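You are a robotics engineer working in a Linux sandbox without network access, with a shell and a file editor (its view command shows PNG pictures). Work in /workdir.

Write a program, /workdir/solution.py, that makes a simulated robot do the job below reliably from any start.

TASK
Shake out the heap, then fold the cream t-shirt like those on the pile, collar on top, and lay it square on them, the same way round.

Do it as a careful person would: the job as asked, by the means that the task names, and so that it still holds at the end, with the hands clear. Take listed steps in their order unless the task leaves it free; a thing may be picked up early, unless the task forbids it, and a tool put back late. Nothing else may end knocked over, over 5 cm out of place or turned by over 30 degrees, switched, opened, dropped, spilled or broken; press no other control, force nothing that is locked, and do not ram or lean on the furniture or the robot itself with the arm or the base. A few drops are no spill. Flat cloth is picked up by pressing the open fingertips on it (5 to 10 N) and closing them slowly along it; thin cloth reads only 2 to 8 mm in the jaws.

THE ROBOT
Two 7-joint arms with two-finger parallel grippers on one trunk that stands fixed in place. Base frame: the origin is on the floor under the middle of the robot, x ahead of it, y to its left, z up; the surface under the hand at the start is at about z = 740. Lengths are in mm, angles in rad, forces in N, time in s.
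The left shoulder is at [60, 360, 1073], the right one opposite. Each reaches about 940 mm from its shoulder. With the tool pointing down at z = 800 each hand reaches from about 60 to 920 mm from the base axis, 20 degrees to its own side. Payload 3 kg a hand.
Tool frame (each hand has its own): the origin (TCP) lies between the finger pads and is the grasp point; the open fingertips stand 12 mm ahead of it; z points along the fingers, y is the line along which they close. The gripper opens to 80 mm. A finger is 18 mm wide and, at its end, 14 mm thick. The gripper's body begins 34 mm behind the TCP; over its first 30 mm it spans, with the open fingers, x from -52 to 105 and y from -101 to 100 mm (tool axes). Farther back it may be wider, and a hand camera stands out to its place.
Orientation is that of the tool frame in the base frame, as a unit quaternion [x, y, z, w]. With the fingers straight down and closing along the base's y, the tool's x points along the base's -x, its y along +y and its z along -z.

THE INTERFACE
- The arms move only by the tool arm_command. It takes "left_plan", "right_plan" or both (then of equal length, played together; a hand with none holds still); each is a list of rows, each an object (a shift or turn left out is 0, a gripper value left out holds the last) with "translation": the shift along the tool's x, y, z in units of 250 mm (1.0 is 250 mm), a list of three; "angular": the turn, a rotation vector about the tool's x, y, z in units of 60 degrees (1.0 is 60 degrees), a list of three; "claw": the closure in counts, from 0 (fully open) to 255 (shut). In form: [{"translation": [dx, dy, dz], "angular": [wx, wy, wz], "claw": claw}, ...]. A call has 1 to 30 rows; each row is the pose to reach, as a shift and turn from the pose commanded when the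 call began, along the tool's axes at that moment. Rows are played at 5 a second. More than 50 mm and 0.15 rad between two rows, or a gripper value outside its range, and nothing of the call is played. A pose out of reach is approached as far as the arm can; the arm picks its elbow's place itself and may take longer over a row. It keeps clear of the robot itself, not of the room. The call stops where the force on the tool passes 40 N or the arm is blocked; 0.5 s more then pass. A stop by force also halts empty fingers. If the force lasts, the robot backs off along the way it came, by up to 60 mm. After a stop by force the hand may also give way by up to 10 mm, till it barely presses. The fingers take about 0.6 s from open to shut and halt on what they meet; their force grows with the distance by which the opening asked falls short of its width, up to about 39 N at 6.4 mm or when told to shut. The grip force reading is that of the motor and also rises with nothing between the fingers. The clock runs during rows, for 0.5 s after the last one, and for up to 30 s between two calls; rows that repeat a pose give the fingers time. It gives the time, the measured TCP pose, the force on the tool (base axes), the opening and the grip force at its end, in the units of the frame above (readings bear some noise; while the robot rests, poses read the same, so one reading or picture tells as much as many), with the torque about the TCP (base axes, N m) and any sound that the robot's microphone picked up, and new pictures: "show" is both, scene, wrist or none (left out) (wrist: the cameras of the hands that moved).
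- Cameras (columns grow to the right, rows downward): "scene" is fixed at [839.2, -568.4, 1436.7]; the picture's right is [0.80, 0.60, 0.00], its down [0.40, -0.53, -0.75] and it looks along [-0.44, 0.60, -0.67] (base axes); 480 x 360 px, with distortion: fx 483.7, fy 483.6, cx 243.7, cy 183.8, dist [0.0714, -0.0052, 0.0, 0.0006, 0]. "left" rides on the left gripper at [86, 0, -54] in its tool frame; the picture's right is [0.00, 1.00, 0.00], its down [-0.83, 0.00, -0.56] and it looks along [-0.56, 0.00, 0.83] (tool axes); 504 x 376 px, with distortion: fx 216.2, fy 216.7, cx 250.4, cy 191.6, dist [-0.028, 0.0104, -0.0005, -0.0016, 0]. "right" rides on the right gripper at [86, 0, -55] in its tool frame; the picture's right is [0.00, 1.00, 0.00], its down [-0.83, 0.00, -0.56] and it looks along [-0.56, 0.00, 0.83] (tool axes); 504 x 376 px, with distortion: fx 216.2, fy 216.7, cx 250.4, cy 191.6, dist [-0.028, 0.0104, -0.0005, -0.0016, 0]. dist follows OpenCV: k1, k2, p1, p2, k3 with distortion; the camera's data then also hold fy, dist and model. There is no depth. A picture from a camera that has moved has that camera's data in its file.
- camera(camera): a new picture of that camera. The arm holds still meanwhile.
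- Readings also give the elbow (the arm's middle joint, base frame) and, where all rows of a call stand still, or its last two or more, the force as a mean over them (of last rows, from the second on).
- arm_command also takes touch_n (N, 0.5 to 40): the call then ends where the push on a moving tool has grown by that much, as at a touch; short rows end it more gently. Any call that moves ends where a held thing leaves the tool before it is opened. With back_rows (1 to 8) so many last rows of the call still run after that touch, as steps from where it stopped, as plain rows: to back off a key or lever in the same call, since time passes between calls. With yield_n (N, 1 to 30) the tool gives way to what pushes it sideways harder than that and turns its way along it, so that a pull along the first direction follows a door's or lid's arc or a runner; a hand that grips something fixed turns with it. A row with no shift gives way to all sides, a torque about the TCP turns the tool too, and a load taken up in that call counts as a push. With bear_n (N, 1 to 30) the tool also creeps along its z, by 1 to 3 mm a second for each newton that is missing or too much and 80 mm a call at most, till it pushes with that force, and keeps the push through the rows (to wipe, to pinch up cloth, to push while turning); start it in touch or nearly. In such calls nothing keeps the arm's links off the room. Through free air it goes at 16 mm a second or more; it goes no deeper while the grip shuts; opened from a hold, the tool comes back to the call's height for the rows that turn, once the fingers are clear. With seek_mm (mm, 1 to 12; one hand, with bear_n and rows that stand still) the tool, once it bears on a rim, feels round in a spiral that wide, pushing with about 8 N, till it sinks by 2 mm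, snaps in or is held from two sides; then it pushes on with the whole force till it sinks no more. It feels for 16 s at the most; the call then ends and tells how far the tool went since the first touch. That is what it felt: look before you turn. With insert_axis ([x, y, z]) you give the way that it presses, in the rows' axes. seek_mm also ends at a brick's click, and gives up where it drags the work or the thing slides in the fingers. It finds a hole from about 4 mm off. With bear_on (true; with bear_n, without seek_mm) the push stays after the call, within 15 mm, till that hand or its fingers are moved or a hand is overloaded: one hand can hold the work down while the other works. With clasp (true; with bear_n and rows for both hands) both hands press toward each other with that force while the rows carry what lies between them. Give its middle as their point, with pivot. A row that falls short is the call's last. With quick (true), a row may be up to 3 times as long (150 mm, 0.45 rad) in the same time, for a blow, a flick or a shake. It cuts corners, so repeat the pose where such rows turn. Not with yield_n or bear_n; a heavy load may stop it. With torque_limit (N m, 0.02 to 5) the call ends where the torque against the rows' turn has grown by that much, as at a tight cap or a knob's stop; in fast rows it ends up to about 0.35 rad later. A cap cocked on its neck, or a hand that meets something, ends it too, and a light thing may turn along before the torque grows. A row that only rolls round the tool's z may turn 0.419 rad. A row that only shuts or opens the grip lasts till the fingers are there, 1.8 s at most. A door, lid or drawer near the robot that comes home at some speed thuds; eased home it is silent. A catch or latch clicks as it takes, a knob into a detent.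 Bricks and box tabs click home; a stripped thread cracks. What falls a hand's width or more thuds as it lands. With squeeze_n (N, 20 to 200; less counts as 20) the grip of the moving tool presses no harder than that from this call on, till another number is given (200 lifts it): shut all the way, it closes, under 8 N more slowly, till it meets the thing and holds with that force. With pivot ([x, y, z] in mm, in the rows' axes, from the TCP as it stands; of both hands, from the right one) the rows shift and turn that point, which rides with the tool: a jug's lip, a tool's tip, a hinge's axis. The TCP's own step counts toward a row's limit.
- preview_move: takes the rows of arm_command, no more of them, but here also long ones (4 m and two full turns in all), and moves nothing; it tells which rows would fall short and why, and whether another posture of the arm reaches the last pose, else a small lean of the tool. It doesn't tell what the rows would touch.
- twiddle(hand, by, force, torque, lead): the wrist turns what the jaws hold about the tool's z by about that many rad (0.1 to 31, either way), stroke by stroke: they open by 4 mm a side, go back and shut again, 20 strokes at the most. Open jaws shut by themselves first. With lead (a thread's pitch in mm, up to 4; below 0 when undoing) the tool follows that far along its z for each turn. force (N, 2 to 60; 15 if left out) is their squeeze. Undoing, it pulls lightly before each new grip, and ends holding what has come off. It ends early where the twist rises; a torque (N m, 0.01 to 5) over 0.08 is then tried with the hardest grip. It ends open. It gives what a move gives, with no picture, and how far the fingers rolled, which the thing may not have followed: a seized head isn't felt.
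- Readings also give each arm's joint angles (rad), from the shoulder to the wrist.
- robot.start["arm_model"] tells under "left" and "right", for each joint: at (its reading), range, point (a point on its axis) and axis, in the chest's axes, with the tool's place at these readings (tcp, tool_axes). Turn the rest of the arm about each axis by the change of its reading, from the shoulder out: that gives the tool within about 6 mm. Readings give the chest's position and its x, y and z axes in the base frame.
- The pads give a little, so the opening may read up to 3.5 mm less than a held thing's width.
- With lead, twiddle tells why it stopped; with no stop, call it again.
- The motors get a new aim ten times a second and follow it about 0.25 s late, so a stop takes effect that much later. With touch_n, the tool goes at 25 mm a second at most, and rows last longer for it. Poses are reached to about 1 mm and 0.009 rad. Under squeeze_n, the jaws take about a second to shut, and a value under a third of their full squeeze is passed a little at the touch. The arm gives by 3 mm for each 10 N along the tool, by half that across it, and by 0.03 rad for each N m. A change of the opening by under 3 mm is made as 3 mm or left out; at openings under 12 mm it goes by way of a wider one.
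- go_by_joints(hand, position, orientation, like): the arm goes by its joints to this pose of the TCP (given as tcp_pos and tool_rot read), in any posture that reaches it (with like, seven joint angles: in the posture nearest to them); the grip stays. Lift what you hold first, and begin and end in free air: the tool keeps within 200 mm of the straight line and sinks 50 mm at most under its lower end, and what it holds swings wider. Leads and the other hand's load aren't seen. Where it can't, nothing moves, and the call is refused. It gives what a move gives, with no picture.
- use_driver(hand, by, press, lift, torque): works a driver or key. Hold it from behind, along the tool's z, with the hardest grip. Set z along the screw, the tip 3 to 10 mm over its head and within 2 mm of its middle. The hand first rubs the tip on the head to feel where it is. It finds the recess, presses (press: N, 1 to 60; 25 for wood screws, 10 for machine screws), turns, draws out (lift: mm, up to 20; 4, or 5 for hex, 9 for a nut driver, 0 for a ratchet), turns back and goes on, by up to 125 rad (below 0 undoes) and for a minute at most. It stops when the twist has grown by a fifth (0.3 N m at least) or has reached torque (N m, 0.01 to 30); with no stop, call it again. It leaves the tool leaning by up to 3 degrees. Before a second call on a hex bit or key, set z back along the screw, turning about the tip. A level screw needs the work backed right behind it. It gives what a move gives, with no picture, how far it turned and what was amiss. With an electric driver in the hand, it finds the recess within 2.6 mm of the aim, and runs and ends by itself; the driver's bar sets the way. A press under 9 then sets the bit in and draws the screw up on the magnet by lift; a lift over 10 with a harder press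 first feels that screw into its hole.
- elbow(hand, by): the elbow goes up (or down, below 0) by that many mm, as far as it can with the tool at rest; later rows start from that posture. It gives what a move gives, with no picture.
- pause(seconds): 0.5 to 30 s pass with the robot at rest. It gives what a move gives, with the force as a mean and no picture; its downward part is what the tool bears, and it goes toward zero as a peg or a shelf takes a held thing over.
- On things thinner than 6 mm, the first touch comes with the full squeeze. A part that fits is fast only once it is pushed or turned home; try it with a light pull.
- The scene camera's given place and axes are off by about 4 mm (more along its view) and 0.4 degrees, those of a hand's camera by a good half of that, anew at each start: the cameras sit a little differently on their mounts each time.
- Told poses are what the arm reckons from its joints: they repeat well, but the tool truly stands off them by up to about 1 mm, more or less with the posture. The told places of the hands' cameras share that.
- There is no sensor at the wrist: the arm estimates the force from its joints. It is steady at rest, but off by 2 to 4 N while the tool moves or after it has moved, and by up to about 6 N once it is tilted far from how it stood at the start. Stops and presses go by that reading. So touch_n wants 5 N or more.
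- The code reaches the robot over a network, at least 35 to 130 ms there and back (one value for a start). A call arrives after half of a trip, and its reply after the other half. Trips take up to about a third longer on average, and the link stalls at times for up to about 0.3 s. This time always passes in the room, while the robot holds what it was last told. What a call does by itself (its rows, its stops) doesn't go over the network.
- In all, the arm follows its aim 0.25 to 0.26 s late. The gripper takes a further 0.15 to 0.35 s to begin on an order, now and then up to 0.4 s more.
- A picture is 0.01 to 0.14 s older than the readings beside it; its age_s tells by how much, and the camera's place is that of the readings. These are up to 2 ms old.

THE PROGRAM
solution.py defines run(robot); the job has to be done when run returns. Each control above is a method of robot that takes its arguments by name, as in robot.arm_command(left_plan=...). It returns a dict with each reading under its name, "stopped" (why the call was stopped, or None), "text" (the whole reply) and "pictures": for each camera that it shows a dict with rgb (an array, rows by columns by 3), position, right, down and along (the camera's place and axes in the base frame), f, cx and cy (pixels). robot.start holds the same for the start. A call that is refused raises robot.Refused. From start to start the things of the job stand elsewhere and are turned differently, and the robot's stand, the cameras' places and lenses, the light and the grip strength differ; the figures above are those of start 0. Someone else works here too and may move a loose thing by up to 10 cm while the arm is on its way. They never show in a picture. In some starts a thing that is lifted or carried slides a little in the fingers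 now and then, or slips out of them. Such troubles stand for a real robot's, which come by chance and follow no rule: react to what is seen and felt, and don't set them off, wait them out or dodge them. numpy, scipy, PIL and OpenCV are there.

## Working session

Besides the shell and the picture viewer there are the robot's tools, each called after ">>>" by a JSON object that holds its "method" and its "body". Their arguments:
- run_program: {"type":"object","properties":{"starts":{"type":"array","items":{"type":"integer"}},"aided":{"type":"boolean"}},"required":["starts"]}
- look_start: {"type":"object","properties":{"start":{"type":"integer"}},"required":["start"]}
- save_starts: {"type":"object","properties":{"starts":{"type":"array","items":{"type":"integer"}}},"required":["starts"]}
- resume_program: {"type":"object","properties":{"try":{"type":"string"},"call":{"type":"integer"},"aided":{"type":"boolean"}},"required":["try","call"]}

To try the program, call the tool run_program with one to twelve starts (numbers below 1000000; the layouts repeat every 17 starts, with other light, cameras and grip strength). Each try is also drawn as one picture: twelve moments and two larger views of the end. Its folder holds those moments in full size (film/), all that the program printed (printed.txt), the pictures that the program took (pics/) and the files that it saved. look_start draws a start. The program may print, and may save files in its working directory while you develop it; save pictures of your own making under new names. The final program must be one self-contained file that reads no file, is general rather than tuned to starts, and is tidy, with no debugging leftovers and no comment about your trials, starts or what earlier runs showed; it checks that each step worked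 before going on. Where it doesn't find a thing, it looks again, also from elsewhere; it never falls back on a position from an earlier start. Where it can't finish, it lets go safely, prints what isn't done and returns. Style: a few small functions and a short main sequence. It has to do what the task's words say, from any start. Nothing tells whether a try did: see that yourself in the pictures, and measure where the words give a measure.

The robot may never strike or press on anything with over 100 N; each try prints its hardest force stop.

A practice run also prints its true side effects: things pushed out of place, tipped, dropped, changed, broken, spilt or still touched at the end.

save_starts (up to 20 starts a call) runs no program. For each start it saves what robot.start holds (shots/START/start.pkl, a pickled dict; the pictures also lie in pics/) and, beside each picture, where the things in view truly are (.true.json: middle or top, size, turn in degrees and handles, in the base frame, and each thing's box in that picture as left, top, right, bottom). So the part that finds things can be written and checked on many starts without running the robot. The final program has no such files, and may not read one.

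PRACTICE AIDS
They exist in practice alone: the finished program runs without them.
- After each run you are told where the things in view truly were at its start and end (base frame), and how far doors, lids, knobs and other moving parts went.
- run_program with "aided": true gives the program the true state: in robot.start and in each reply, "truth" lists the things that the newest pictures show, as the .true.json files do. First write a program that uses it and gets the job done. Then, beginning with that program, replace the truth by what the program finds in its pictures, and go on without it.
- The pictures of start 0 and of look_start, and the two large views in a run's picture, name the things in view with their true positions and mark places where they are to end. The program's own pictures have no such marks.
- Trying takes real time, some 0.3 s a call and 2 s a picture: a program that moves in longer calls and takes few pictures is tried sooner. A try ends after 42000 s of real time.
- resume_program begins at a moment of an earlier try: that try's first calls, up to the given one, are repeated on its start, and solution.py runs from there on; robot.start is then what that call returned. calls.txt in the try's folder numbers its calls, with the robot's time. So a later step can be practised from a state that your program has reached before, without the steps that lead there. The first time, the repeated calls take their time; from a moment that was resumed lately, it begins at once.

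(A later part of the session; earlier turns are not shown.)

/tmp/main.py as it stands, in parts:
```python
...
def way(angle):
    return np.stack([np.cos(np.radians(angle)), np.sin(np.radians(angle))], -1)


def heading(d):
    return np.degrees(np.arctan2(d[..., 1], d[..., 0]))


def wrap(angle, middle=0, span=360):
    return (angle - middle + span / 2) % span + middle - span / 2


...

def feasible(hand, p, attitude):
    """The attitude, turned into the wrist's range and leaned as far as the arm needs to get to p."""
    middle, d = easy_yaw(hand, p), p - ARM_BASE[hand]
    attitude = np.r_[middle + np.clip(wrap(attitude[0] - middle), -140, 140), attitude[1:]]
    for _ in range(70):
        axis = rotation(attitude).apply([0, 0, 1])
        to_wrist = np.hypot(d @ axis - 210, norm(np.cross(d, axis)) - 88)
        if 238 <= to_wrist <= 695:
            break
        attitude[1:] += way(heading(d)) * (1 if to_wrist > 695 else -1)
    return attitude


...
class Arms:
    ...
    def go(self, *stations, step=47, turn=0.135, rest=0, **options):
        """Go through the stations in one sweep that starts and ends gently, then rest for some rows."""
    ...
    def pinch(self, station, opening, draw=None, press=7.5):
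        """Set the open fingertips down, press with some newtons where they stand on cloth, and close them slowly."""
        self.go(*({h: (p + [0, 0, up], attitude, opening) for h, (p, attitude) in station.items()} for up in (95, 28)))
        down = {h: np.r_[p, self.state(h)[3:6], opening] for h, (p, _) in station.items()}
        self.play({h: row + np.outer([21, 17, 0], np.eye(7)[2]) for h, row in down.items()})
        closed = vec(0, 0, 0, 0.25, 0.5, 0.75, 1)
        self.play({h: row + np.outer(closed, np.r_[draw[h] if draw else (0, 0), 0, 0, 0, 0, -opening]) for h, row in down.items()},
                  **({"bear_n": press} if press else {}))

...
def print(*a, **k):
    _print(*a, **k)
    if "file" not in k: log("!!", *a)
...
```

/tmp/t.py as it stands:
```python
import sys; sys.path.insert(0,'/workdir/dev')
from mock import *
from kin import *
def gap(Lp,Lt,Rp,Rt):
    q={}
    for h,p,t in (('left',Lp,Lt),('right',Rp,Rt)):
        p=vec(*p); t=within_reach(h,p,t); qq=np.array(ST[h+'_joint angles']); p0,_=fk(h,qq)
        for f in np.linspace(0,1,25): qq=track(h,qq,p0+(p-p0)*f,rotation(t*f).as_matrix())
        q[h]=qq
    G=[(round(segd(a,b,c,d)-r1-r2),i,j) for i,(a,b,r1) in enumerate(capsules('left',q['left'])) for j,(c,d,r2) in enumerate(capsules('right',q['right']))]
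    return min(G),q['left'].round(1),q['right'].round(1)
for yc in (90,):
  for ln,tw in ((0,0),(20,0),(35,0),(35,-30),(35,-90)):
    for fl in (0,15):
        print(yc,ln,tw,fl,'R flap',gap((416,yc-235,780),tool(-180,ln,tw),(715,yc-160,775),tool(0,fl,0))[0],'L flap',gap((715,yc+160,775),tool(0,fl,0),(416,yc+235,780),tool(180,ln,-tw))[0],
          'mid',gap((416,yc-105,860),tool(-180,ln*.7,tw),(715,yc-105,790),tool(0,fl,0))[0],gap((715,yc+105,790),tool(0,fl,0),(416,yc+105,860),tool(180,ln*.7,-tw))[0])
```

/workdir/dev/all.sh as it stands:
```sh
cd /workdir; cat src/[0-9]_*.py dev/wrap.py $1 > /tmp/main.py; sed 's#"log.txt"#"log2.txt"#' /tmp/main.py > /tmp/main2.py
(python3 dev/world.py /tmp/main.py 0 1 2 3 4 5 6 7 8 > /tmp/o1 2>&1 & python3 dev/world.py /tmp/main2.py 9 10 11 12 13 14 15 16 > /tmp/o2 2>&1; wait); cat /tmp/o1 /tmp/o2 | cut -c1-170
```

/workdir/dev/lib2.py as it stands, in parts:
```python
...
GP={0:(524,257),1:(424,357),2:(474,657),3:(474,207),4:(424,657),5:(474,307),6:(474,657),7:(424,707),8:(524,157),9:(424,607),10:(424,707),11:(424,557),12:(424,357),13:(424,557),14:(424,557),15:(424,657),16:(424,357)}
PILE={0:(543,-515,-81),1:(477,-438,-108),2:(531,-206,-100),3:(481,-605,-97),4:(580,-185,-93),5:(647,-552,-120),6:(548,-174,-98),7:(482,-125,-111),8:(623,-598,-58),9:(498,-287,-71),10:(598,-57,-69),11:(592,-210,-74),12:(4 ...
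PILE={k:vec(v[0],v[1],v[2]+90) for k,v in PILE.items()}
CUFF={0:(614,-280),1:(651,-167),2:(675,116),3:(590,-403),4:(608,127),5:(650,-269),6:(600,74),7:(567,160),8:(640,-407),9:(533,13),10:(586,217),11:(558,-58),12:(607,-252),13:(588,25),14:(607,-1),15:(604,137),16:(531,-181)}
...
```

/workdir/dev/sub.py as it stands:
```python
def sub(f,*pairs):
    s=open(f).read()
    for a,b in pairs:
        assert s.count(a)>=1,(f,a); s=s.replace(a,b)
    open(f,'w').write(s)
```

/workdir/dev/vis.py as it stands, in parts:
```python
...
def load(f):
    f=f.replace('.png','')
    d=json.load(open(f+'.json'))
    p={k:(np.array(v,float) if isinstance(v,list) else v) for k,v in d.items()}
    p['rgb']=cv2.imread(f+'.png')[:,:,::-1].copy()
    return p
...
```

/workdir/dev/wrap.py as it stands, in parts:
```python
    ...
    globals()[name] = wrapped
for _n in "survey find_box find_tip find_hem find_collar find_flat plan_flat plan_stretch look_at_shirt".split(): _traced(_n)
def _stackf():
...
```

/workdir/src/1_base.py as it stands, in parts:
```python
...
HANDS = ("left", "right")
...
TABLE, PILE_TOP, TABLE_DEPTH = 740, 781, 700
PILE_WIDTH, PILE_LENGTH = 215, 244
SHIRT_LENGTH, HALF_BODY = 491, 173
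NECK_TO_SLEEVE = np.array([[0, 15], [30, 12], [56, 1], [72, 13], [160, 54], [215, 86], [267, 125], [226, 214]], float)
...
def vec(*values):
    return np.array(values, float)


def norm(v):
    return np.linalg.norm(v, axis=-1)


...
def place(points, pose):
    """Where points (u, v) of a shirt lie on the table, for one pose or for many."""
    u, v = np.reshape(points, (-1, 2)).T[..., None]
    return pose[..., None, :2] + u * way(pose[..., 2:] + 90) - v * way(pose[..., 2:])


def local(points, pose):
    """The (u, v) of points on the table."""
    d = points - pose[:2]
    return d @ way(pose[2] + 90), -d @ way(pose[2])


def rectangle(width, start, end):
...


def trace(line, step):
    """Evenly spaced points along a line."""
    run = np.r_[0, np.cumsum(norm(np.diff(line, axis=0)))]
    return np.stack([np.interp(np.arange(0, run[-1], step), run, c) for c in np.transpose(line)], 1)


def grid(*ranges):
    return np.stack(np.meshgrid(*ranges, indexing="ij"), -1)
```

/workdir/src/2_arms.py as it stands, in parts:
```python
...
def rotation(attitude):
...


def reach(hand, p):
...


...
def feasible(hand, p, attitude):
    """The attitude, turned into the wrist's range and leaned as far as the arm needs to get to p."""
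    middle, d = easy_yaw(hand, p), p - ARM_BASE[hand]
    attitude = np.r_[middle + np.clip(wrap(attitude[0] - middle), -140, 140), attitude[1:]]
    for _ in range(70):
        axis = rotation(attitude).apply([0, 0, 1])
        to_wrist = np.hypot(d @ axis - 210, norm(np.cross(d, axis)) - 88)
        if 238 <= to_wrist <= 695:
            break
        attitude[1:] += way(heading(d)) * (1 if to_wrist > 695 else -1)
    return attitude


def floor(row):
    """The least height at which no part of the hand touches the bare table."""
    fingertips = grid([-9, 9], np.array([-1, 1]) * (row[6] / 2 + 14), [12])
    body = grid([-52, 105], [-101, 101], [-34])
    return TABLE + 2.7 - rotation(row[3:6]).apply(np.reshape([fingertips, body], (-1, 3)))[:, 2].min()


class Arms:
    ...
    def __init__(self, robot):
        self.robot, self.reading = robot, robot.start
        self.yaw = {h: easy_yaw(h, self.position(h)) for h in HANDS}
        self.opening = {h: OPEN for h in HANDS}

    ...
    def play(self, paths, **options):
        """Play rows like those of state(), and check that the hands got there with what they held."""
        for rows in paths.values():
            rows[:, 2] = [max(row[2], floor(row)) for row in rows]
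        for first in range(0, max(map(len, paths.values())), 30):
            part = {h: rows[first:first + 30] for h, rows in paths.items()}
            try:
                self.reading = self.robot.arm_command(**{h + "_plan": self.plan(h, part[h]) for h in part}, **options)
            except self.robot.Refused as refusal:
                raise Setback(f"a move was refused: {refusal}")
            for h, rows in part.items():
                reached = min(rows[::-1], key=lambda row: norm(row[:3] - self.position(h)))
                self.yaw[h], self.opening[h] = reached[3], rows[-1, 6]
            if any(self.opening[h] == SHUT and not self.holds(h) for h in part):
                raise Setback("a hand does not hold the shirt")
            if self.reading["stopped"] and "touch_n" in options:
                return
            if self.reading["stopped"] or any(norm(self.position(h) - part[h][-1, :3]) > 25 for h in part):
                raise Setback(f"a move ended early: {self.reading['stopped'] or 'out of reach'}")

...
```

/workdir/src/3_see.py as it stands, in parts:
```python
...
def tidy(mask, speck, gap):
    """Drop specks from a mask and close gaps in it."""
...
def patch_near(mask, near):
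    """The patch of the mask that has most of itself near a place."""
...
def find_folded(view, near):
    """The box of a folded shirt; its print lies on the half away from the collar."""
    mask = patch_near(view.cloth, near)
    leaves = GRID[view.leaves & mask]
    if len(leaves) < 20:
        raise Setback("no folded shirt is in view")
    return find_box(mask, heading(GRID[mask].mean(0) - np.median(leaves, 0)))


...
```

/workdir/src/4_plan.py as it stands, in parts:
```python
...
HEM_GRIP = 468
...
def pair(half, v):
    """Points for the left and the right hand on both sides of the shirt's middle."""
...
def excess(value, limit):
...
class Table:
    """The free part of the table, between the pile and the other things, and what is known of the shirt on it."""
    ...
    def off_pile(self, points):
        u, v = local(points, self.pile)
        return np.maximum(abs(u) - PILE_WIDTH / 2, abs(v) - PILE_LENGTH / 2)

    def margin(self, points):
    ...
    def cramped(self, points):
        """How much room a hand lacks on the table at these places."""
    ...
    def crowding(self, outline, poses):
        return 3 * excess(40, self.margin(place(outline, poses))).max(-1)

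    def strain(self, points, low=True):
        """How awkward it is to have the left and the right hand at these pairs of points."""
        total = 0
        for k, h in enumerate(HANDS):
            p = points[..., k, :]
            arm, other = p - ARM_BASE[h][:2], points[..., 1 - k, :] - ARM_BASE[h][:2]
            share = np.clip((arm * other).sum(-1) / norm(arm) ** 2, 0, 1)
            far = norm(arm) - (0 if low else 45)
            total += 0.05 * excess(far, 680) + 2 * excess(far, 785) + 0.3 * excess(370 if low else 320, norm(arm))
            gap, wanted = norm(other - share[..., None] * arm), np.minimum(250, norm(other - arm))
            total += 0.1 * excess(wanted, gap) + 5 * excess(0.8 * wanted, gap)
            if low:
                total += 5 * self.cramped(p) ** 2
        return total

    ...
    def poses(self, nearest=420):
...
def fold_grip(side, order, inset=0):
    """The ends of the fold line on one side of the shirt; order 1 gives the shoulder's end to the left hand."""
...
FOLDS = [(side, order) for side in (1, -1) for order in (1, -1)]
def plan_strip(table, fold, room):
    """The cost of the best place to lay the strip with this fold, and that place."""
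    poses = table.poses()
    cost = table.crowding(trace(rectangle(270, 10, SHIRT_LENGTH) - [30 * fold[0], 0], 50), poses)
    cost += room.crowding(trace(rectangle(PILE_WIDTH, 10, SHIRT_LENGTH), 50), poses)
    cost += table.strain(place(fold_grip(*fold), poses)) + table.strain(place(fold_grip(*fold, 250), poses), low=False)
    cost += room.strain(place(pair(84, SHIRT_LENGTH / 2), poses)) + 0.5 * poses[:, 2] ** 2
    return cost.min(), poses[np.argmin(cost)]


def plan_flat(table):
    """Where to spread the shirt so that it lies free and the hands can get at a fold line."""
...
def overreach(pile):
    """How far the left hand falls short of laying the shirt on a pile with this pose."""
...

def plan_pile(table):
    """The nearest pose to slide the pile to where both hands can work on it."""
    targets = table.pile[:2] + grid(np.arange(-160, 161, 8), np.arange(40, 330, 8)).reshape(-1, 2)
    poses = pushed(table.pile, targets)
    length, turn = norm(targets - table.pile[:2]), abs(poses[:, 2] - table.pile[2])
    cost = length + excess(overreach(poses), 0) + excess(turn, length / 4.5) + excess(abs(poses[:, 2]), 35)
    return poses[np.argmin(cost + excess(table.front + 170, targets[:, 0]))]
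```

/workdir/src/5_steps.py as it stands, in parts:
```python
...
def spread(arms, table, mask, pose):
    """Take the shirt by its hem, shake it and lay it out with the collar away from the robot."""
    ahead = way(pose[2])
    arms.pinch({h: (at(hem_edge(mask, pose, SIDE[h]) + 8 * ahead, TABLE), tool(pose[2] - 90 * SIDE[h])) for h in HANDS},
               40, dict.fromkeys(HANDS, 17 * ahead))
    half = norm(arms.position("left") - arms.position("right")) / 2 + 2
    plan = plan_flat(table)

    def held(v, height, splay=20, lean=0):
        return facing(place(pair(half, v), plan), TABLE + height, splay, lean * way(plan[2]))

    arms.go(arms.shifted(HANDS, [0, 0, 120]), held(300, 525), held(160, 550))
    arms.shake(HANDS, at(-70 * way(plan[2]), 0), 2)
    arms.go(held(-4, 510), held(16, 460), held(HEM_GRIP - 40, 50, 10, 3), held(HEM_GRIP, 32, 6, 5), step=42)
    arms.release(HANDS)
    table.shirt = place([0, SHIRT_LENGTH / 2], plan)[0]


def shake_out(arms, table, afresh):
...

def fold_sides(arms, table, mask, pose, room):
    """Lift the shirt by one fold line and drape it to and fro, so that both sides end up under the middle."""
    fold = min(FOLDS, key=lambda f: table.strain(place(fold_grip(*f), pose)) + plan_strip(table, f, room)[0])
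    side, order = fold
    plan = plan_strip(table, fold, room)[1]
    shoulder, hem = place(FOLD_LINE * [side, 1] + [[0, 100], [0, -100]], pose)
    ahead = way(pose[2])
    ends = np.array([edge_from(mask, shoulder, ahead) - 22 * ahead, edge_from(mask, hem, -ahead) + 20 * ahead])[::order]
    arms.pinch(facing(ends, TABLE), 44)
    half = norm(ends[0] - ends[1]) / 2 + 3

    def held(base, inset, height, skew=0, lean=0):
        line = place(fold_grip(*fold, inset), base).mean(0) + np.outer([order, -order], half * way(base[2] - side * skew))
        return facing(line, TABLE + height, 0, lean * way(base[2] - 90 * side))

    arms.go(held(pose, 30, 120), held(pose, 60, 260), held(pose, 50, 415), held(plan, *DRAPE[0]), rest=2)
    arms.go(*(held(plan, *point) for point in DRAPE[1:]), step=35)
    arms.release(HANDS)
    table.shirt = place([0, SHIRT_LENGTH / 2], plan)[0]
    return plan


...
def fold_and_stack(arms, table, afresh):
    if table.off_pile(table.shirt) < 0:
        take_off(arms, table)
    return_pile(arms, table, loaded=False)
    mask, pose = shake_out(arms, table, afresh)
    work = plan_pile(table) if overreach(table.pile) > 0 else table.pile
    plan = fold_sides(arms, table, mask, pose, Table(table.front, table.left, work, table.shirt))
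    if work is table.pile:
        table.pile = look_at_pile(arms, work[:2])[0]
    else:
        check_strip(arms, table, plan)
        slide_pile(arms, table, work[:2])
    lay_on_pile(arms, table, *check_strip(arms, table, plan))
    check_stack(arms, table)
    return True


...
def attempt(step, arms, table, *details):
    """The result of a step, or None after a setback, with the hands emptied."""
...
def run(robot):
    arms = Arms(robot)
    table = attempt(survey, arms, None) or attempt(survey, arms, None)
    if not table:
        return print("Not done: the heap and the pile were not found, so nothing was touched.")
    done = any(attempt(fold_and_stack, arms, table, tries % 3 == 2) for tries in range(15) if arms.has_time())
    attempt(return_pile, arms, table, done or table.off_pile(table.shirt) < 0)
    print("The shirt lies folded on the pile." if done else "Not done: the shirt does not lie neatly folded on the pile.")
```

```bash
cd /workdir; cp -r src dev/src_v3a; cat > /tmp/ed.py <<'EOF'
exec(open('/workdir/dev/sub.py').read())
sub('src/1_base.py',
('''def trace(line, step):''','''def off_pile(points, pile):
    """How far outside a pile with this pose the points lie."""
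    u, v = local(points, pile)
    return np.maximum(abs(u) - PILE_WIDTH / 2, abs(v) - PILE_LENGTH / 2)


def trace(line, step):'''))
sub('src/2_arms.py',
('''def floor(row):
    """The least height at which no part of the hand touches the bare table."""
    fingertips = grid([-9, 9], np.array([-1, 1]) * (row[6] / 2 + 14), [12])
    body = grid([-52, 105], [-101, 101], [-34])
    return TABLE + 2.7 - rotation(row[3:6]).apply(np.reshape([fingertips, body], (-1, 3)))[:, 2].min()
''','''def floor(row, table):
    """The least height at which no part of the hand touches the bare table, nor its body the pile."""
    fingertips = grid([-9, 9], np.array([-1, 1]) * (row[6] / 2 + 14), [12])
    body = grid(np.linspace(-52, 105, 5), np.linspace(-101, 101, 7), [-34])
    fingertips, body = (rotation(row[3:6]).apply(points.reshape(-1, 3)) for points in (fingertips, body))
    ground = np.where(table.off_pile(row[:2] + body[:, :2]) < 5, PILE_TOP, TABLE) if table else TABLE
    return 2.7 + max(np.max(TABLE - fingertips[:, 2]), np.max(ground - body[:, 2]))
'''),
('self.robot, self.reading = robot, robot.start','self.robot, self.reading, self.table = robot, robot.start, None'),
('floor(row))','floor(row, self.table))'))
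sub('src/3_see.py',
('''    mask = patch_near(view.cloth, near)
    leaves''','''    mask = patch_near(tidy(patch_near(view.cloth, near), 36, 0), near)
    leaves'''))
sub('src/4_plan.py',
('''        u, v = local(points, self.pile)
        return np.maximum(abs(u) - PILE_WIDTH / 2, abs(v) - PILE_LENGTH / 2)
''','''        return off_pile(points, self.pile)
'''),
('''        return 3 * excess(40, self.margin(place(outline, poses))).max(-1)
''','''        margin = self.margin(place(outline, poses)).min(-1)
        return 3 * excess(40, margin) + 30 * excess(15, margin)
'''),
('def strain(self, points, low=True):','def strain(self, points, low=True, leaning=False):'),
('far = norm(arm) - (0 if low else 45)','far = norm(arm) - (45 if leaning or not low else 0)'),
('+ 0.3 * excess(370 if low else 320, norm(arm))','+ 0.3 * excess(370 if low else 320, norm(arm))\n            total += 3 * excess(280, norm(arm))'),
('trace(rectangle(PILE_WIDTH, 10, SHIRT_LENGTH), 50)','trace(rectangle(PILE_WIDTH, 10, SHIRT_LENGTH), 25)'),
('cost += table.strain(place(fold_grip(*fold), poses)) + table.strain(place(fold_grip(*fold, 250)','cost += table.strain(place(fold_grip(*fold), poses), leaning=True) + table.strain(place(fold_grip(*fold, 250)'))
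sub('src/5_steps.py',
('''    table = attempt(survey, arms, None) or attempt(survey, arms, None)
''','''    table = arms.table = attempt(survey, arms, None) or attempt(survey, arms, None)
'''))
EOF
python3 /tmp/ed.py
cat > dev/plans.py <<'EOF'
exec(open('/workdir/dev/lib2.py').read())
for k in range(17):
    t=Table(GP[k][0]-189,min(GP[k][1]-37,666),PILE[k].copy(),vec(*CUFF[k]))
    t0=time.time(); f=plan_flat(t); work=plan_pile(t) if overreach(t.pile)>0 else t.pile; room=Table(t.front,t.left,work,t.shirt)
    cs=[(t.strain(place(fold_grip(*F),f))+plan_strip(t,F,room)[0],F) for F in FOLDS]; c,F=min(cs); p=plan_strip(t,F,room)[1]
    R=lambda P:[int(reach(h,q)) for h,q in zip(HANDS,P)]
    hem=place(pair(156,HEM_GRIP),f); top=place(pair(156,20),f); g=place(fold_grip(*F),f); e=place(fold_grip(*F),p); sp=place(pair(84,245),p)
    half=np.vstack([NECK_TO_SLEEVE[2:5], [[215, 110], [195, 210], [HALF_BODY, 350], [HALF_BODY, SHIRT_LENGTH]]])
    print(k,'flat',f.round().astype(int),'hem',R(hem),int(t.cramped(hem).max()),'top',R(top),'mg',int(t.margin(place(np.vstack([half,half*[-1,1]]),f)).min()),F,'pinch',R(g),int(t.cramped(g).max()),'| strip',p.round().astype(int),'end',R(e),int(t.cramped(e).max()),'spine',R(sp),int(room.cramped(sp).max()),'mg',int(room.margin(place(trace(rectangle(215,10,491),10),p)).min()),'cost',int(c),'%.1fs'%(time.time()-t0))
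EOF
python3 dev/plans.py
```

```text
0 flat [825 -83   0] hem [413, 320] 0 top [798, 754] mg 17 (1, -1) pinch [458, 811] 0 | strip [ 855 -239  -30] end [518, 838] 0 spine [743, 567] 0 mg 32 cost 5014 1.1s
1 flat [795  54  15] hem [367, 353] 0 top [694, 798] mg 46 (1, 1) pinch [697, 459] 0 | strip [755  90  15] end [648, 470] 0 spine [504, 569] 0 mg 36 cost 563 1.1s
2 flat [815 154   5] hem [289, 438] 0 top [723, 829] mg 38 (-1, 1) pinch [781, 482] 0 | strip [805 322  35] end [779, 532] 0 spine [508, 757] 0 mg 37 cost 2441 1.2s
3 flat [ 815 -161   -5] hem [443, 287] 5 top [832, 722] mg 43 (1, -1) pinch [487, 778] 0 | strip [ 845 -317  -35] end [561, 819] 0 spine [786, 548] 0 mg 34 cost 3274 1.2s
4 flat [815 163   5] hem [287, 445] 0 top [722, 833] mg 24 (-1, 1) pinch [777, 489] 0 | strip [745 319  35] end [721, 485] 0 spine [450, 710] 0 mg 37 cost 2646 1.2s
5 flat [795 -60   0] hem [375, 303] 0 top [762, 729] mg 37 (1, 1) pinch [756, 473] 0 | strip [795  48  10] end [704, 489] 11 spine [550, 581] 0 mg 26 cost 5166 1.3s
6 flat [815 174   5] hem [284, 453] 0 top [722, 838] mg 26 (-1, 1) pinch [773, 498] 0 | strip [785 378  40] end [759, 559] 0 spine [489, 784] 0 mg 35 cost 3917 1.2s
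7 flat [815 127 -20] hem [375, 564] 0 top [793, 766] mg 30 (-1, -1) pinch [323, 787] 0 | strip [735  43 -20] end [315, 676] 13 spine [498, 582] 0 mg 20 cost 10938 1.2s
8 flat [ 835 -190   -5] hem [478, 300] 26 top [863, 741] mg 13 (1, -1) pinch [522, 786] 0 | strip [ 885 -298  -30] end [577, 853] 36 spine [801, 581] 18 mg 2 cost 23559 1.1s
9 flat [795  25 -20] hem [349, 466] 0 top [790, 706] mg 39 (-1, -1) pinch [369, 722] 0 | strip [755 -23 -10] end [447, 675] 0 spine [534, 530] 0 mg 33 cost 948 1.3s
10 flat [775 303  10] hem [227, 512] 0 top [674, 881] mg 13 (-1, 1) pinch [705, 559] 0 | strip [735 411  40] end [706, 546] 9 spine [435, 771] 0 mg 19 cost 15070 1.1s
11 flat [805 150   5] hem [281, 428] 0 top [713, 818] mg 28 (-1, 1) pinch [773, 472] 0 | strip [765 222  30] end [757, 435] 0 spine [488, 660] 0 mg 39 cost 1388 1.1s
12 flat [775  21  25] hem [454, 359] 0 top [663, 797] mg 39 (1, 1) pinch [681, 364] 0 | strip [755  93  15] end [647, 473] 0 spine [502, 570] 0 mg 36 cost 542 1.3s
13 flat [805  38 -20] hem [358, 482] 0 top [797, 720] mg 41 (-1, -1) pinch [367, 736] 0 | strip [735 -46 -25] end [358, 635] 0 spine [538, 539] 0 mg 27 cost 1435 1.0s
14 flat [775 -15 -25] hem [358, 460] 0 top [795, 665] mg 39 (-1, -1) pinch [360, 684] 0 | strip [755 -63 -15] end [446, 656] 0 spine [554, 518] 0 mg 36 cost 618 1.2s
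15 flat [815 126 -20] hem [375, 563] 0 top [793, 765] mg 34 (-1, -1) pinch [323, 787] 0 | strip [745  42 -15] end [352, 688] 13 spine [501, 574] 0 mg 26 cost 8952 1.1s
16 flat [795  56  15] hem [366, 354] 0 top [693, 799] mg 54 (1, 1) pinch [696, 461] 0 | strip [755  92  15] end [647, 472] 0 spine [503, 570] 0 mg 36 cost 560 1.1s
```

```bash
cd /workdir; for d in runs/025_start*; do echo "$d: $(grep 'fold_sides/pinch' $d/log.txt | grep -v ' g0 ' | cut -c1-120 | tr '\n' ';')"; done; for d in runs/024_start*; do echo "$d: $(grep 'fold_sides/pinch' $d/log.txt | grep -v ' g0 ' | cut -c1-120 | tr '\n' ';')"; done
```

```text
runs/025_start204: 43 [91] fold_sides/pinch l [377, 8, 756] w4.3 g23 f9 r [788, -4, 757] w4.0 g23 f7 ;
runs/025_start205: 43 [104] fold_sides/pinch l [720, 123, 755] w3.7 g31 f8 r [314, 21, 755] w3.7 g11 f6 ;
runs/025_start206: 
runs/025_start207: 
runs/025_start209: 
runs/025_start211: 55 [128] fold_sides/pinch l [344, 160, 756] w4.6 g32 f8 r [734, 49, 756] w3.7 g10 f8 ;
runs/025_start212: 
runs/025_start214: 
runs/025_start216: 61 [131] fold_sides/pinch l [668, 78, 755] w4.2 g37 f8 r [296, -102, 755] w4.2 g14 f8 ;
runs/025_start217: 54 [118] fold_sides/pinch l [310, 125, 755] w4.5 g10 f9 r [700, -19, 754] w3.6 g38 f9 ;
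runs/025_start218: 42 [90] fold_sides/pinch l [310, 103, 755] w4.2 g9 f8 r [689, -79, 755] w3.3 g38 f7 ;
runs/025_start220: 43 [92] fold_sides/pinch l [730, 149, 754] w3.6 g24 f7 r [328, 30, 755] w4.1 g25 f9 ;
runs/024_start172: 
runs/024_start177: 
```

```bash
cd /workdir; for s in 204 206 207 209 212; do echo "== $s"; grep "pinch\|Setback" runs/025_start$s/log.txt | grep -v " g0 f[0-9] *$" | cut -c1-150 | tail -8; done
```

```text
== 204
11 [20] take_tip/pinch l [633, -265, 758] w4.3 g23 f2 
19 [40] take_tip/pinch r [575, -94, 755] w4.8 g24 f6 
31 [62] spread/pinch l [379, -65, 754] w1.9 g16 f10 r [427, -368, 755] w3.1 g23 f2 
43 [91] fold_sides/pinch l [377, 8, 756] w4.3 g23 f9 r [788, -4, 757] w4.0 g23 f7 
53 [119] lay_single/pinch r [626, -130, 755] w4.3 g6 f7 
== 206
!! Setback: a hand does not hold the shirt
51 [100] spread/pinch l [367, 260, 757] w2.7 g11 f4 r [393, -47, 755] w2.0 g9 f10 
62 [123] spread/pinch l [758, 293, 756] w2.6 g12 f6 r [793, 5, 758] w0.0 g3 f6 
!! Setback: a hand does not hold the shirt
69 [134] spread/pinch l [363, 260, 755] w2.6 g17 f13 r [386, -45, 755] w2.0 g10 f14 
82 [163] spread/pinch l [752, 309, 755] w2.6 g10 f6 r [806, 20, 764] w0.0 g21 f0 
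!! Setback: a hand does not hold the shirt
89 [174] spread/pinch l [360, 260, 755] w3.1 g10 f9 r [396, -45, 754] w2.0 g8 f9 
== 207
40 [81] spread/pinch l [629, -5, 755] w2.3 g39 f6 r [448, -225, 754] w2.7 g10 f9 
51 [104] spread/pinch l [368, 1, 754] w3.5 g15 f8 r [366, -292, 757] w2.3 g18 f6 
63 [130] fold_sides/pinch l [379, -20, 755] w42.5 g0 f6 r [775, -105, 755] w42.9 g0 f2 stopped in row 3 (left hand): the force on the tool passed its 
!! Setback: a move ended early: stopped in row 3 (left hand): the force on the tool passed its limit at 51 N (the readings are from after the stop); t
71 [146] take_tip/pinch l [722, -3, 756] w4.7 g11 f6 
79 [166] take_tip/pinch r [540, -133, 756] w8.2 g18 f5 
91 [188] spread/pinch l [438, -216, 790] w35.5 g0 f3 r [587, -487, 793] w48.4 g0 f1 stopped in row 11 (right hand): the force on the tool passed its l
!! Setback: a move ended early: stopped in row 11 (right hand): the force on the tool passed its limit at 57 N (the readings are from after the stop);
== 209
19 [40] take_tip/pinch r [566, -70, 754] w5.9 g9 f4 
32 [65] take_tip/pinch l [409, -98, 756] w6.6 g6 f8 
40 [85] take_tip/pinch r [549, -34, 755] w6.6 g8 f2 
53 [110] take_tip/pinch l [724, 115, 755] w6.6 g7 f2 
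61 [129] take_tip/pinch r [586, 4, 755] w5.3 g4 f3 
76 [160] take_tip/pinch l [544, -154, 755] w4.4 g5 f2 
84 [178] take_tip/pinch r [551, 92, 755] w0.0 g17 f2 
!! Setback: a hand does not hold the shirt
== 212
28 [53] take_tip/pinch r [486, -222, 755] w4.6 g5 f3 
40 [78] spread/pinch l [695, -31, 755] w3.0 g22 f6 r [477, -218, 755] w2.5 g9 f5 
51 [101] spread/pinch l [396, 20, 755] w2.8 g10 f10 r [346, -284, 756] w0.0 g3 f11 
!! Setback: a hand does not hold the shirt
!! Setback: a hand does not hold the shirt
66 [128] take_tip/pinch l [775, -35, 757] w3.0 g23 f3 
74 [148] take_tip/pinch r [554, -237, 755] w4.6 g23 f2 
88 [177] take_tip/pinch l [492, -299, 756] w2.8 g23 f4 
```

```bash
cd /workdir; python3 - <<'EOF'
import json
for n in (8,3,0,5):
    seen={}
    for c in ('left','right','scene'):
        for t in json.load(open(f'shots/{n}/pics/000_{c}.true.json'))['things']: seen[(t['name'],str(t.get('centre')))]=t
    print(n)
    for t in seen.values():
        if 'shirt' not in t['name']: print('   ',{k:v for k,v in t.items() if k not in('box',)})
EOF
```

```text
8
    {'name': 'small green olive panel', 'centre': [524.0, 157.0, 800.0], 'size': [54.0, 10.0, 108.0], 'yaw': -90.0, 'tilt': 0, 'foot_top_z': [746.0, 854.0]}
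    {'name': 'small blue lily panel', 'centre': [594.0, 185.0, 800.0], 'size': [54.0, 10.0, 108.0], 'yaw': -90.0, 'tilt': 0, 'foot_top_z': [746.0, 854.0]}
    {'name': 'brass finial nut', 'centre': [434.0, 160.0, 754.0], 'size': [26.0, 26.0, 28.0], 'yaw': 90.0, 'tilt': 0, 'foot_top_z': [740.0, 768.0]}
    {'name': 'small red jug panel', 'centre': [664.0, 213.0, 800.0], 'size': [54.0, 10.0, 108.0], 'yaw': -90.0, 'tilt': 0, 'foot_top_z': [746.0, 854.0]}
    {'name': 'brass finial nut', 'centre': [434.0, 225.0, 754.0], 'size': [26.0, 26.0, 28.0], 'yaw': 90.0, 'tilt': 0, 'foot_top_z': [740.0, 768.0]}
3
    {'name': 'small green olive panel', 'centre': [474.0, 207.0, 800.0], 'size': [54.0, 10.0, 108.0], 'yaw': -90.0, 'tilt': 0, 'foot_top_z': [746.0, 854.0]}
    {'name': 'brass finial nut', 'centre': [384.0, 210.0, 754.0], 'size': [26.0, 26.0, 28.0], 'yaw': 90.0, 'tilt': 0, 'foot_top_z': [740.0, 768.0]}
    {'name': 'small blue lily panel', 'centre': [544.0, 235.0, 800.0], 'size': [54.0, 10.0, 108.0], 'yaw': -90.0, 'tilt': 0, 'foot_top_z': [746.0, 854.0]}
    {'name': 'brass finial nut', 'centre': [384.0, 275.0, 754.0], 'size': [26.0, 26.0, 28.0], 'yaw': 90.0, 'tilt': 0, 'foot_top_z': [740.0, 768.0]}
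    {'name': 'small red jug panel', 'centre': [614.0, 263.0, 800.0], 'size': [54.0, 10.0, 108.0], 'yaw': -90.0, 'tilt': 0, 'foot_top_z': [746.0, 854.0]}
0
    {'name': 'small blue lily panel', 'centre': [594.0, 285.0, 800.0], 'size': [54.0, 10.0, 108.0], 'yaw': -90.0, 'tilt': 0, 'foot_top_z': [746.0, 854.0]}
    {'name': 'small green olive panel', 'centre': [524.0, 257.0, 800.0], 'size': [54.0, 10.0, 108.0], 'yaw': -90.0, 'tilt': 0, 'foot_top_z': [746.0, 854.0]}
    {'name': 'small red jug panel', 'centre': [664.0, 313.0, 800.0], 'size': [54.0, 10.0, 108.0], 'yaw': -90.0, 'tilt': 0, 'foot_top_z': [746.0, 854.0]}
    {'name': 'brass finial nut', 'centre': [434.0, 260.0, 754.0], 'size': [26.0, 26.0, 28.0], 'yaw': 90.0, 'tilt': 0, 'foot_top_z': [740.0, 768.0]}
    {'name': 'brass finial nut', 'centre': [434.0, 325.0, 754.0], 'size': [26.0, 26.0, 28.0], 'yaw': 90.0, 'tilt': 0, 'foot_top_z': [740.0, 768.0]}
5
    {'name': 'small blue lily panel', 'centre': [544.0, 335.0, 800.0], 'size': [54.0, 10.0, 108.0], 'yaw': -90.0, 'tilt': 0, 'foot_top_z': [746.0, 854.0]}
    {'name': 'small red jug panel', 'centre': [614.0, 363.0, 800.0], 'size': [54.0, 10.0, 108.0], 'yaw': -90.0, 'tilt': 0, 'foot_top_z': [746.0, 854.0]}
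```

View /workdir/shots/8/pics/000_scene.png

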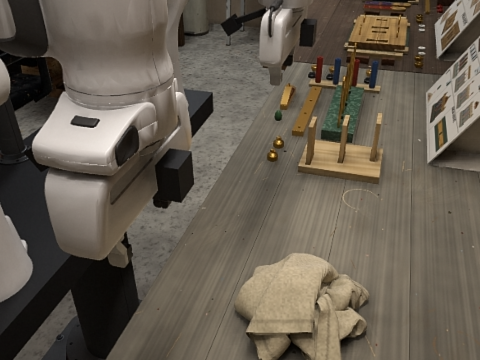

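```bash
cd /workdir; cat > /tmp/ed.py <<'EOF'
exec(open('/workdir/dev/sub.py').read())
sub('src/2_arms.py',
('''    """The attitude, turned into the wrist's range and leaned as far as the arm needs to get to p."""''',
 '''    """The attitude, turned into the wrist's range and leaned as far as the arm needs, if possible with level fingertips."""'''),
('''    for _ in range(70):
        axis''','''    aside = wrap(attitude[0] - heading(d), 0, 180)
    outward = way(heading(d) + (aside if abs(aside) < 42 else 0))
    for _ in range(70):
        axis'''),
('attitude[1:] += way(heading(d)) * (1','attitude[1:] += outward * (1'))
sub('src/4_plan.py',
('total += 5 * self.cramped(p) ** 2','total += 12 * self.cramped(p) ** 2'),
('''def plan_pile(table):
    """The nearest pose to slide the pile to where both hands can work on it."""''','''def plan_pile(table, stretch):
    """The nearest pose to slide the pile to where both hands can work on it, the left one stretching so much."""'''),
('excess(overreach(poses), 0)','excess(overreach(poses), stretch)'),
('''    return poses[np.argmin(cost + excess(table.front + 170, targets[:, 0]))]
''','''    return poses[np.argmin(cost + excess(table.front + 170, targets[:, 0]))]


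def plan_fold(table, flat):
    """The fold line to take, the pose of the strip, and the pose that the pile needs for the strip to be laid on it."""
    piles = [plan_pile(table, stretch) for stretch in (0, 25, 50)] if overreach(table.pile) > 10 else [table.pile]
    choices = []
    for fold, pile in ((fold, pile) for fold in FOLDS for pile in piles):
        cost, strip = plan_strip(table, fold, Table(table.front, table.left, pile, table.shirt))
        choices.append((cost + table.strain(place(fold_grip(*fold), flat)) + 2 * excess(overreach(pile), 0), fold, strip, pile))
    return min(choices, key=lambda choice: choice[0])[1:]
'''))
sub('src/5_steps.py',
('def fold_sides(arms, table, mask, pose, room):','def fold_sides(arms, table, mask, pose, fold, plan):'),
('''    fold = min(FOLDS, key=lambda f: table.strain(place(fold_grip(*f), pose)) + plan_strip(table, f, room)[0])
    side, order = fold
    plan = plan_strip(table, fold, room)[1]
''','''    side, order = fold
'''),
('''    table.shirt = place([0, SHIRT_LENGTH / 2], plan)[0]
    return plan
''','''    table.shirt = place([0, SHIRT_LENGTH / 2], plan)[0]
'''),
('''    work = plan_pile(table) if overreach(table.pile) > 0 else table.pile
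    plan = fold_sides(arms, table, mask, pose, Table(table.front, table.left, work, table.shirt))
''','''    fold, plan, work = plan_fold(table, pose)
    fold_sides(arms, table, mask, pose, fold, plan)
'''))
sub('dev/plans.py',
('''work=plan_pile(t) if overreach(t.pile)>0 else t.pile; room=Table(t.front,t.left,work,t.shirt)
    cs=[(t.strain(place(fold_grip(*F),f))+plan_strip(t,F,room)[0],F) for F in FOLDS]; c,F=min(cs); p=plan_strip(t,F,room)[1]''','''F,p,work=plan_fold(t,f); room=Table(t.front,t.left,work,t.shirt); c=plan_strip(t,F,room)[0]'''),
("'cost',int(c),","'cost',int(c),'over',int(overreach(work)),"))
sub('dev/wrap.py',('plan_flat plan_stretch','plan_flat plan_fold plan_stretch'))
EOF
python3 /tmp/ed.py; python3 dev/plans.py; bash dev/all.sh dev/x1.py | grep -v "^The shirt"
```

```text
0 flat [825 -83   0] hem [413, 320] 0 top [798, 754] mg 17 (1, -1) pinch [458, 811] 0 | strip [ 855 -239  -30] end [518, 838] 0 spine [743, 567] 0 mg 32 cost 1630 over -5 2.0s
1 flat [795  54  15] hem [367, 353] 0 top [694, 798] mg 46 (1, 1) pinch [697, 459] 0 | strip [755  90  15] end [648, 470] 0 spine [504, 569] 0 mg 36 cost 540 over -2 2.0s
2 flat [815 154   5] hem [289, 438] 0 top [723, 829] mg 38 (-1, 1) pinch [781, 482] 0 | strip [805 322  35] end [779, 532] 0 spine [508, 757] 0 mg 37 cost 1298 over -55 1.2s
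3 flat [ 815 -161   -5] hem [443, 287] 5 top [832, 722] mg 43 (1, -1) pinch [487, 778] 0 | strip [ 845 -317  -35] end [561, 819] 0 spine [786, 548] 0 mg 34 cost 1835 over 0 2.0s
4 flat [815 163   5] hem [287, 445] 0 top [722, 833] mg 24 (-1, 1) pinch [777, 489] 0 | strip [745 319  35] end [721, 485] 0 spine [450, 710] 0 mg 37 cost 1103 over -46 1.1s
5 flat [795 -60   0] hem [375, 303] 0 top [762, 729] mg 37 (1, 1) pinch [756, 473] 0 | strip [795  36  10] end [708, 479] 0 spine [556, 575] 0 mg 26 cost 3682 over 0 2.1s
6 flat [815 174   5] hem [284, 453] 0 top [722, 838] mg 26 (-1, 1) pinch [773, 498] 0 | strip [785 378  40] end [759, 559] 0 spine [489, 784] 0 mg 35 cost 1648 over -66 1.1s
7 flat [815 127 -20] hem [375, 564] 0 top [793, 766] mg 30 (-1, -1) pinch [323, 787] 0 | strip [745  43 -20] end [322, 685] 10 spine [507, 589] 0 mg 30 cost 10580 over -119 1.1s
8 flat [ 835 -202   -5] hem [487, 298] 14 top [868, 741] mg 13 (1, -1) pinch [532, 782] 0 | strip [ 875 -310  -30] end [576, 840] 24 spine [800, 569] 3 mg 7 cost 16298 over 48 1.9s
9 flat [795  25 -20] hem [349, 466] 0 top [790, 706] mg 39 (-1, -1) pinch [369, 722] 0 | strip [755 -23 -10] end [447, 675] 0 spine [534, 530] 0 mg 33 cost 859 over -104 1.3s
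10 flat [775 303  10] hem [227, 512] 0 top [674, 881] mg 13 (-1, 1) pinch [705, 559] 0 | strip [725 411  40] end [696, 539] 6 spine [425, 764] 0 mg 23 cost 6248 over -157 1.0s
11 flat [805 150   5] hem [281, 428] 0 top [713, 818] mg 28 (-1, 1) pinch [773, 472] 0 | strip [765 222  30] end [757, 435] 0 spine [488, 660] 0 mg 39 cost 577 over -72 1.1s
12 flat [775  21  25] hem [454, 359] 0 top [663, 797] mg 39 (1, 1) pinch [681, 364] 0 | strip [755  93  15] end [647, 473] 0 spine [502, 570] 0 mg 36 cost 534 over -16 2.2s
13 flat [805  38 -20] hem [358, 482] 0 top [797, 720] mg 41 (-1, -1) pinch [367, 736] 0 | strip [735 -46 -25] end [358, 635] 0 spine [538, 539] 0 mg 27 cost 1273 over -130 1.1s
14 flat [775 -15 -25] hem [358, 460] 0 top [795, 665] mg 39 (-1, -1) pinch [360, 684] 0 | strip [755 -63 -15] end [446, 656] 0 spine [554, 518] 0 mg 36 cost 591 over -23 1.2s
15 flat [815 126 -20] hem [375, 563] 0 top [793, 765] mg 34 (-1, -1) pinch [323, 787] 0 | strip [745  54 -15] end [342, 693] 1 spine [497, 582] 0 mg 26 cost 8742 over -54 1.1s
16 flat [795  56  15] hem [366, 354] 0 top [693, 799] mg 54 (1, 1) pinch [696, 461] 0 | strip [755  92  15] end [647, 472] 0 spine [503, 570] 0 mg 36 cost 536 over -3 1.9s
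time limit of the harness
start 0: 216s 109 calls
start 1: 162s 85 calls
  start 1 call 38 t=75 pictures: left joint1 margin 0.00 at [324.  81. 874.] q=[ 2.86  0.21 -1.91  2.83  0.5   0.31 -0.77]
start 2: 136s 73 calls
start 3: 183s 96 calls
start 4: 138s 73 calls
start 5: 173s 86 calls
start 6: 140s 74 calls
start 7: 136s 71 calls
  start 7 call 45 t=92 fold_sides: left joint4 margin 0.06 at [300. 207. 883.] q=[ 0.42 -0.34  0.27  2.97 -0.21  0.67  0.54]
start 8: 184s 95 calls
  start 8 call 55 t=103 fold_sides: arms gap 21 at L[ 369. -113. 1148.] R[ 799. -152. 1148.]
  start 8 call 56 t=108 fold_sides: right body z 743 at [ 889. -202.  800.]
  start 8 fold_sides: CLUTTER [515.  14. 770.]
  start 8 call 57 t=109 fold_sides/release: right body z 744 at [ 889. -202.  801.]
  start 8 fold_sides/release: CLUTTER [515.  14. 771.]
  start 8 release: CLUTTER [515.  14. 841.]
start 9: 137s 72 calls
start 10: 141s 71 calls
  start 10 call 44 t=95 fold_sides: arms gap 20 at L[ 743.  251. 1117.] R[ 318.  175. 1117.]
start 11: 138s 73 calls
start 12: 167s 85 calls
start 13: 136s 72 calls
start 14: 137s 72 calls
start 15: 140s 74 calls
start 16: 163s 85 calls
  start 16 call 38 t=76 pictures: left joint1 margin 0.03 at [334.  99. 874.] q=[ 2.83  0.23 -1.92  2.84  0.61  0.32 -0.98]
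```

```bash
cd /workdir; cat > /tmp/ed.py <<'EOF'
exec(open('/workdir/dev/sub.py').read())
sub('src/2_arms.py',
('def feasible(hand, p, attitude):','def feasible(hand, p, attitude, level=False):'),
('''leaned as far as the arm needs, if possible with level fingertips."""''','''leaned as far as the arm needs; it may keep the fingertips level."""'''),
('(aside if abs(aside) < 42 else 0)','(aside if level and abs(aside) < 42 else 0)'),
('''        self.go(*({h: (p + [0, 0, up], attitude, opening) for h, (p, attitude) in station.items()} for up in (95, 28)))
''','''        self.go(*({h: (p + [0, 0, up], feasible(h, p + [0, 0, 15], attitude, level=True), opening)
                   for h, (p, attitude) in station.items()} for up in (95, 28)))
'''))
sub('src/4_plan.py',('def strain(self, points, low=True, leaning=False):','def strain(self, points, low=True, stretch=0):'),
('(45 if leaning or not low else 0)','(stretch if low else 45)'),('leaning=True','stretch=20'))
EOF
python3 /tmp/ed.py; python3 dev/plans.py | cut -c1-200 | grep "^0\|^3\|^8\|^7\|^10\|^5"; bash dev/all.sh dev/x1.py | grep -v "^The shirt";  python3 dev/world.py /tmp/main.py 0 >/dev/null; grep -v "pic \|release\|unwind" /tmp/mock/log.txt | cut -c1-170 | sed -n 38,75p
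```

```text
0 flat [825 -83   0] hem [413, 320] 0 top [798, 754] mg 17 (1, -1) pinch [458, 811] 0 | strip [ 835 -263  -35] end [522, 821] 1 spine [747, 552] 0 mg 26 cost 2610 over -5 2.0s
3 flat [ 815 -161   -5] hem [443, 287] 5 top [832, 722] mg 43 (1, -1) pinch [487, 778] 0 | strip [ 835 -317  -35] end [553, 809] 0 spine [778, 538] 0 mg 29 cost 2289 over 0 2.1s
5 flat [795 -60   0] hem [375, 303] 0 top [762, 729] mg 37 (1, 1) pinch [756, 473] 0 | strip [795  36  10] end [708, 479] 0 spine [556, 575] 0 mg 26 cost 3686 over 0 2.2s
7 flat [815 127 -20] hem [375, 564] 0 top [793, 766] mg 30 (-1, -1) pinch [323, 787] 0 | strip [745  43 -20] end [322, 685] 10 spine [507, 589] 0 mg 30 cost 10580 over -119 1.2s
8 flat [ 835 -202   -5] hem [487, 298] 14 top [868, 741] mg 13 (1, -1) pinch [532, 782] 0 | strip [ 875 -310  -30] end [576, 840] 24 spine [800, 569] 3 mg 7 cost 18961 over 48 2.0s
10 flat [775 303  10] hem [227, 512] 0 top [674, 881] mg 13 (-1, 1) pinch [705, 559] 0 | strip [725 411  40] end [696, 539] 6 spine [425, 764] 0 mg 23 cost 6248 over -157 1.1s
time limit of the harness
start 0: 216s 109 calls
start 1: 162s 85 calls
  start 1 call 38 t=75 pictures: left joint1 margin 0.00 at [324.  81. 874.] q=[ 2.86  0.21 -1.91  2.83  0.5   0.31 -0.77]
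start 2: 136s 73 calls
start 3: 183s 96 calls
start 4: 138s 73 calls
start 5: 173s 86 calls
start 6: 140s 74 calls
start 7: 136s 71 calls
  start 7 call 45 t=92 fold_sides: left joint4 margin 0.06 at [321. 263. 928.] q=[ 0.35 -0.52  0.08  2.97 -0.14  0.85  0.26]
start 8: 182s 95 calls
  start 8 fold_sides: CLUTTER [515.  14. 770.]
  start 8 fold_sides/release: CLUTTER [515.  14. 771.]
  start 8 release: CLUTTER [515.  14. 841.]
start 9: 137s 72 calls
start 10: 141s 71 calls
  start 10 call 44 t=95 fold_sides: arms gap 20 at L[ 743.  251. 1117.] R[ 318.  175. 1117.]
start 11: 138s 73 calls
start 12: 167s 85 calls
start 13: 136s 72 calls
start 14: 137s 72 calls
start 15: 140s 74 calls
start 16: 163s 85 calls
  start 16 call 38 t=76 pictures: left joint1 margin 0.03 at [334.  99. 874.] q=[ 2.83  0.23 -1.92  2.84  0.61  0.32 -0.98]
34 [66] spread/shake l [666, 74, 1290] w4.0 g20 f0 r [666, -240, 1290] w4.0 g20 f0 
35 [71] spread l [358, 74, 772] w4.0 g20 f0 r [358, -240, 772] w4.0 g20 f0 
38 [76] look_at_shirt l [560, 107, 1080] w80.0 g20 f0 r [560, -273, 1080] w80.0 g20 f0 
   * look_at_shirt (, <area 164424>)
   * find_hem ([930.8, -90.1, -0.7], 6.9)
   * find_collar ([827.6, -81.6, 0.3], 0.5)
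   * find_flat ([841.5, -111.9, -4.0], 8.7)
   * find_tip ([696.3, 166.6], -103.7)
   * find_tip ([696.2, -332.5], 103.4)
   * find_tip ([760.9, 72.1], -152.3)
42 [80] open_by_sleeves/open_up r [450, -300, 1120] w80.0 g20 f0 
43 [83] take_tips/pinch l [761, 72, 768] w52.1 g20 f0 
44 [84] take_tips/pinch l [761, 72, 755] w52.1 g20 f0 
45 [86] take_tips/pinch l [757, 70, 755] w4.0 g20 f0 
46 [90] open_up/shake_by_tip l [547, -70, 1400] w4.0 g20 f0 r [450, -430, 1120] w80.0 g20 f0 
47 [93] shake_by_tip/shake l [547, -70, 1400] w4.0 g20 f0 
48 [96] open_up/shake_by_tip l [530, 129, 1070] w4.0 g20 f0 
49 [99] open_up/shake_by_tip r [563, -249, 1040] w80.0 g20 f0 
   * find_tip ([635.8, -55.3], 119.4)
51 [101] take_tips/pinch r [636, -55, 768] w52.1 g20 f0 
52 [102] take_tips/pinch r [636, -55, 755] w52.1 g20 f0 
53 [104] take_tips/pinch r [634, -52, 755] w4.0 g20 f0 
   * plan_stretch [746.0, -167.1, 0.0]
54 [108] open_up/lay_stretched l [466, 38, 1170] w4.0 g20 f0 r [466, -372, 1170] w4.0 g20 f0 
55 [110] open_up/lay_stretched l [466, 93, 1170] w4.0 g20 f0 r [466, -427, 1170] w4.0 g20 f0 
56 [111] lay_stretched/shake l [466, 93, 1170] w4.0 g20 f0 r [466, -427, 1170] w4.0 g20 f0 
57 [115] open_up/lay_stretched l [746, 73, 775] w4.0 g20 f0 r [746, -407, 775] w4.0 g20 f0 
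60 [120] look_at_shirt l [560, 23, 1080] w80.0 g20 f0 r [560, -357, 1080] w80.0 g20 f0 
   * look_at_shirt (, <area 139520>)
   * find_hem ([874.0, -167.8, -0.1], 0.8)
   * find_collar ([677.8, -324.7, 294.5], 5.4)
   * find_flat ([777.8, -181.7, -2.1], 7.3)
63 [122] spread/pinch l [390, -12, 768] w39.8 g20 f0 r [391, -322, 768] w39.8 g20 f0 
64 [124] spread/pinch l [390, -12, 755] w39.8 g20 f0 r [391, -322, 755] w39.8 g20 f0 
65 [126] spread/pinch l [407, -12, 755] w4.0 g20 f0 r [408, -322, 755] w4.0 g20 f0 
   * plan_flat [826.0, -83.1, 0.0]
66 [130] spread l [666, 74, 1290] w4.0 g20 f0 r [666, -240, 1290] w4.0 g20 f0 
67 [132] spread/shake l [666, 74, 1290] w4.0 g20 f0 r [666, -240, 1290] w4.0 g20 f0 
```

```bash
cd /workdir; cat > /tmp/x.py <<'EOF'
_las=look_at_shirt; _k=[0]
def look_at_shirt(arms,table):
    v,m=_las(arms,table); _k[0]+=1
    cv2.imwrite(f'/tmp/m{_k[0]}.png',np.dstack([m*255,v.cloth*255,np.clip(v.yellow*1500,0,255)]).astype(np.uint8)); return v,m
EOF
cat src/[0-9]_*.py dev/wrap.py /tmp/x.py > /tmp/t.py; python3 dev/world.py /tmp/t.py 0 > /dev/null; python3 -c "
import cv2,numpy as np
cv2.imwrite('/tmp/a.png',np.vstack([cv2.imread(f'/tmp/m{k}.png') for k in (2,3)]))"
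```

```text
(no output)
```

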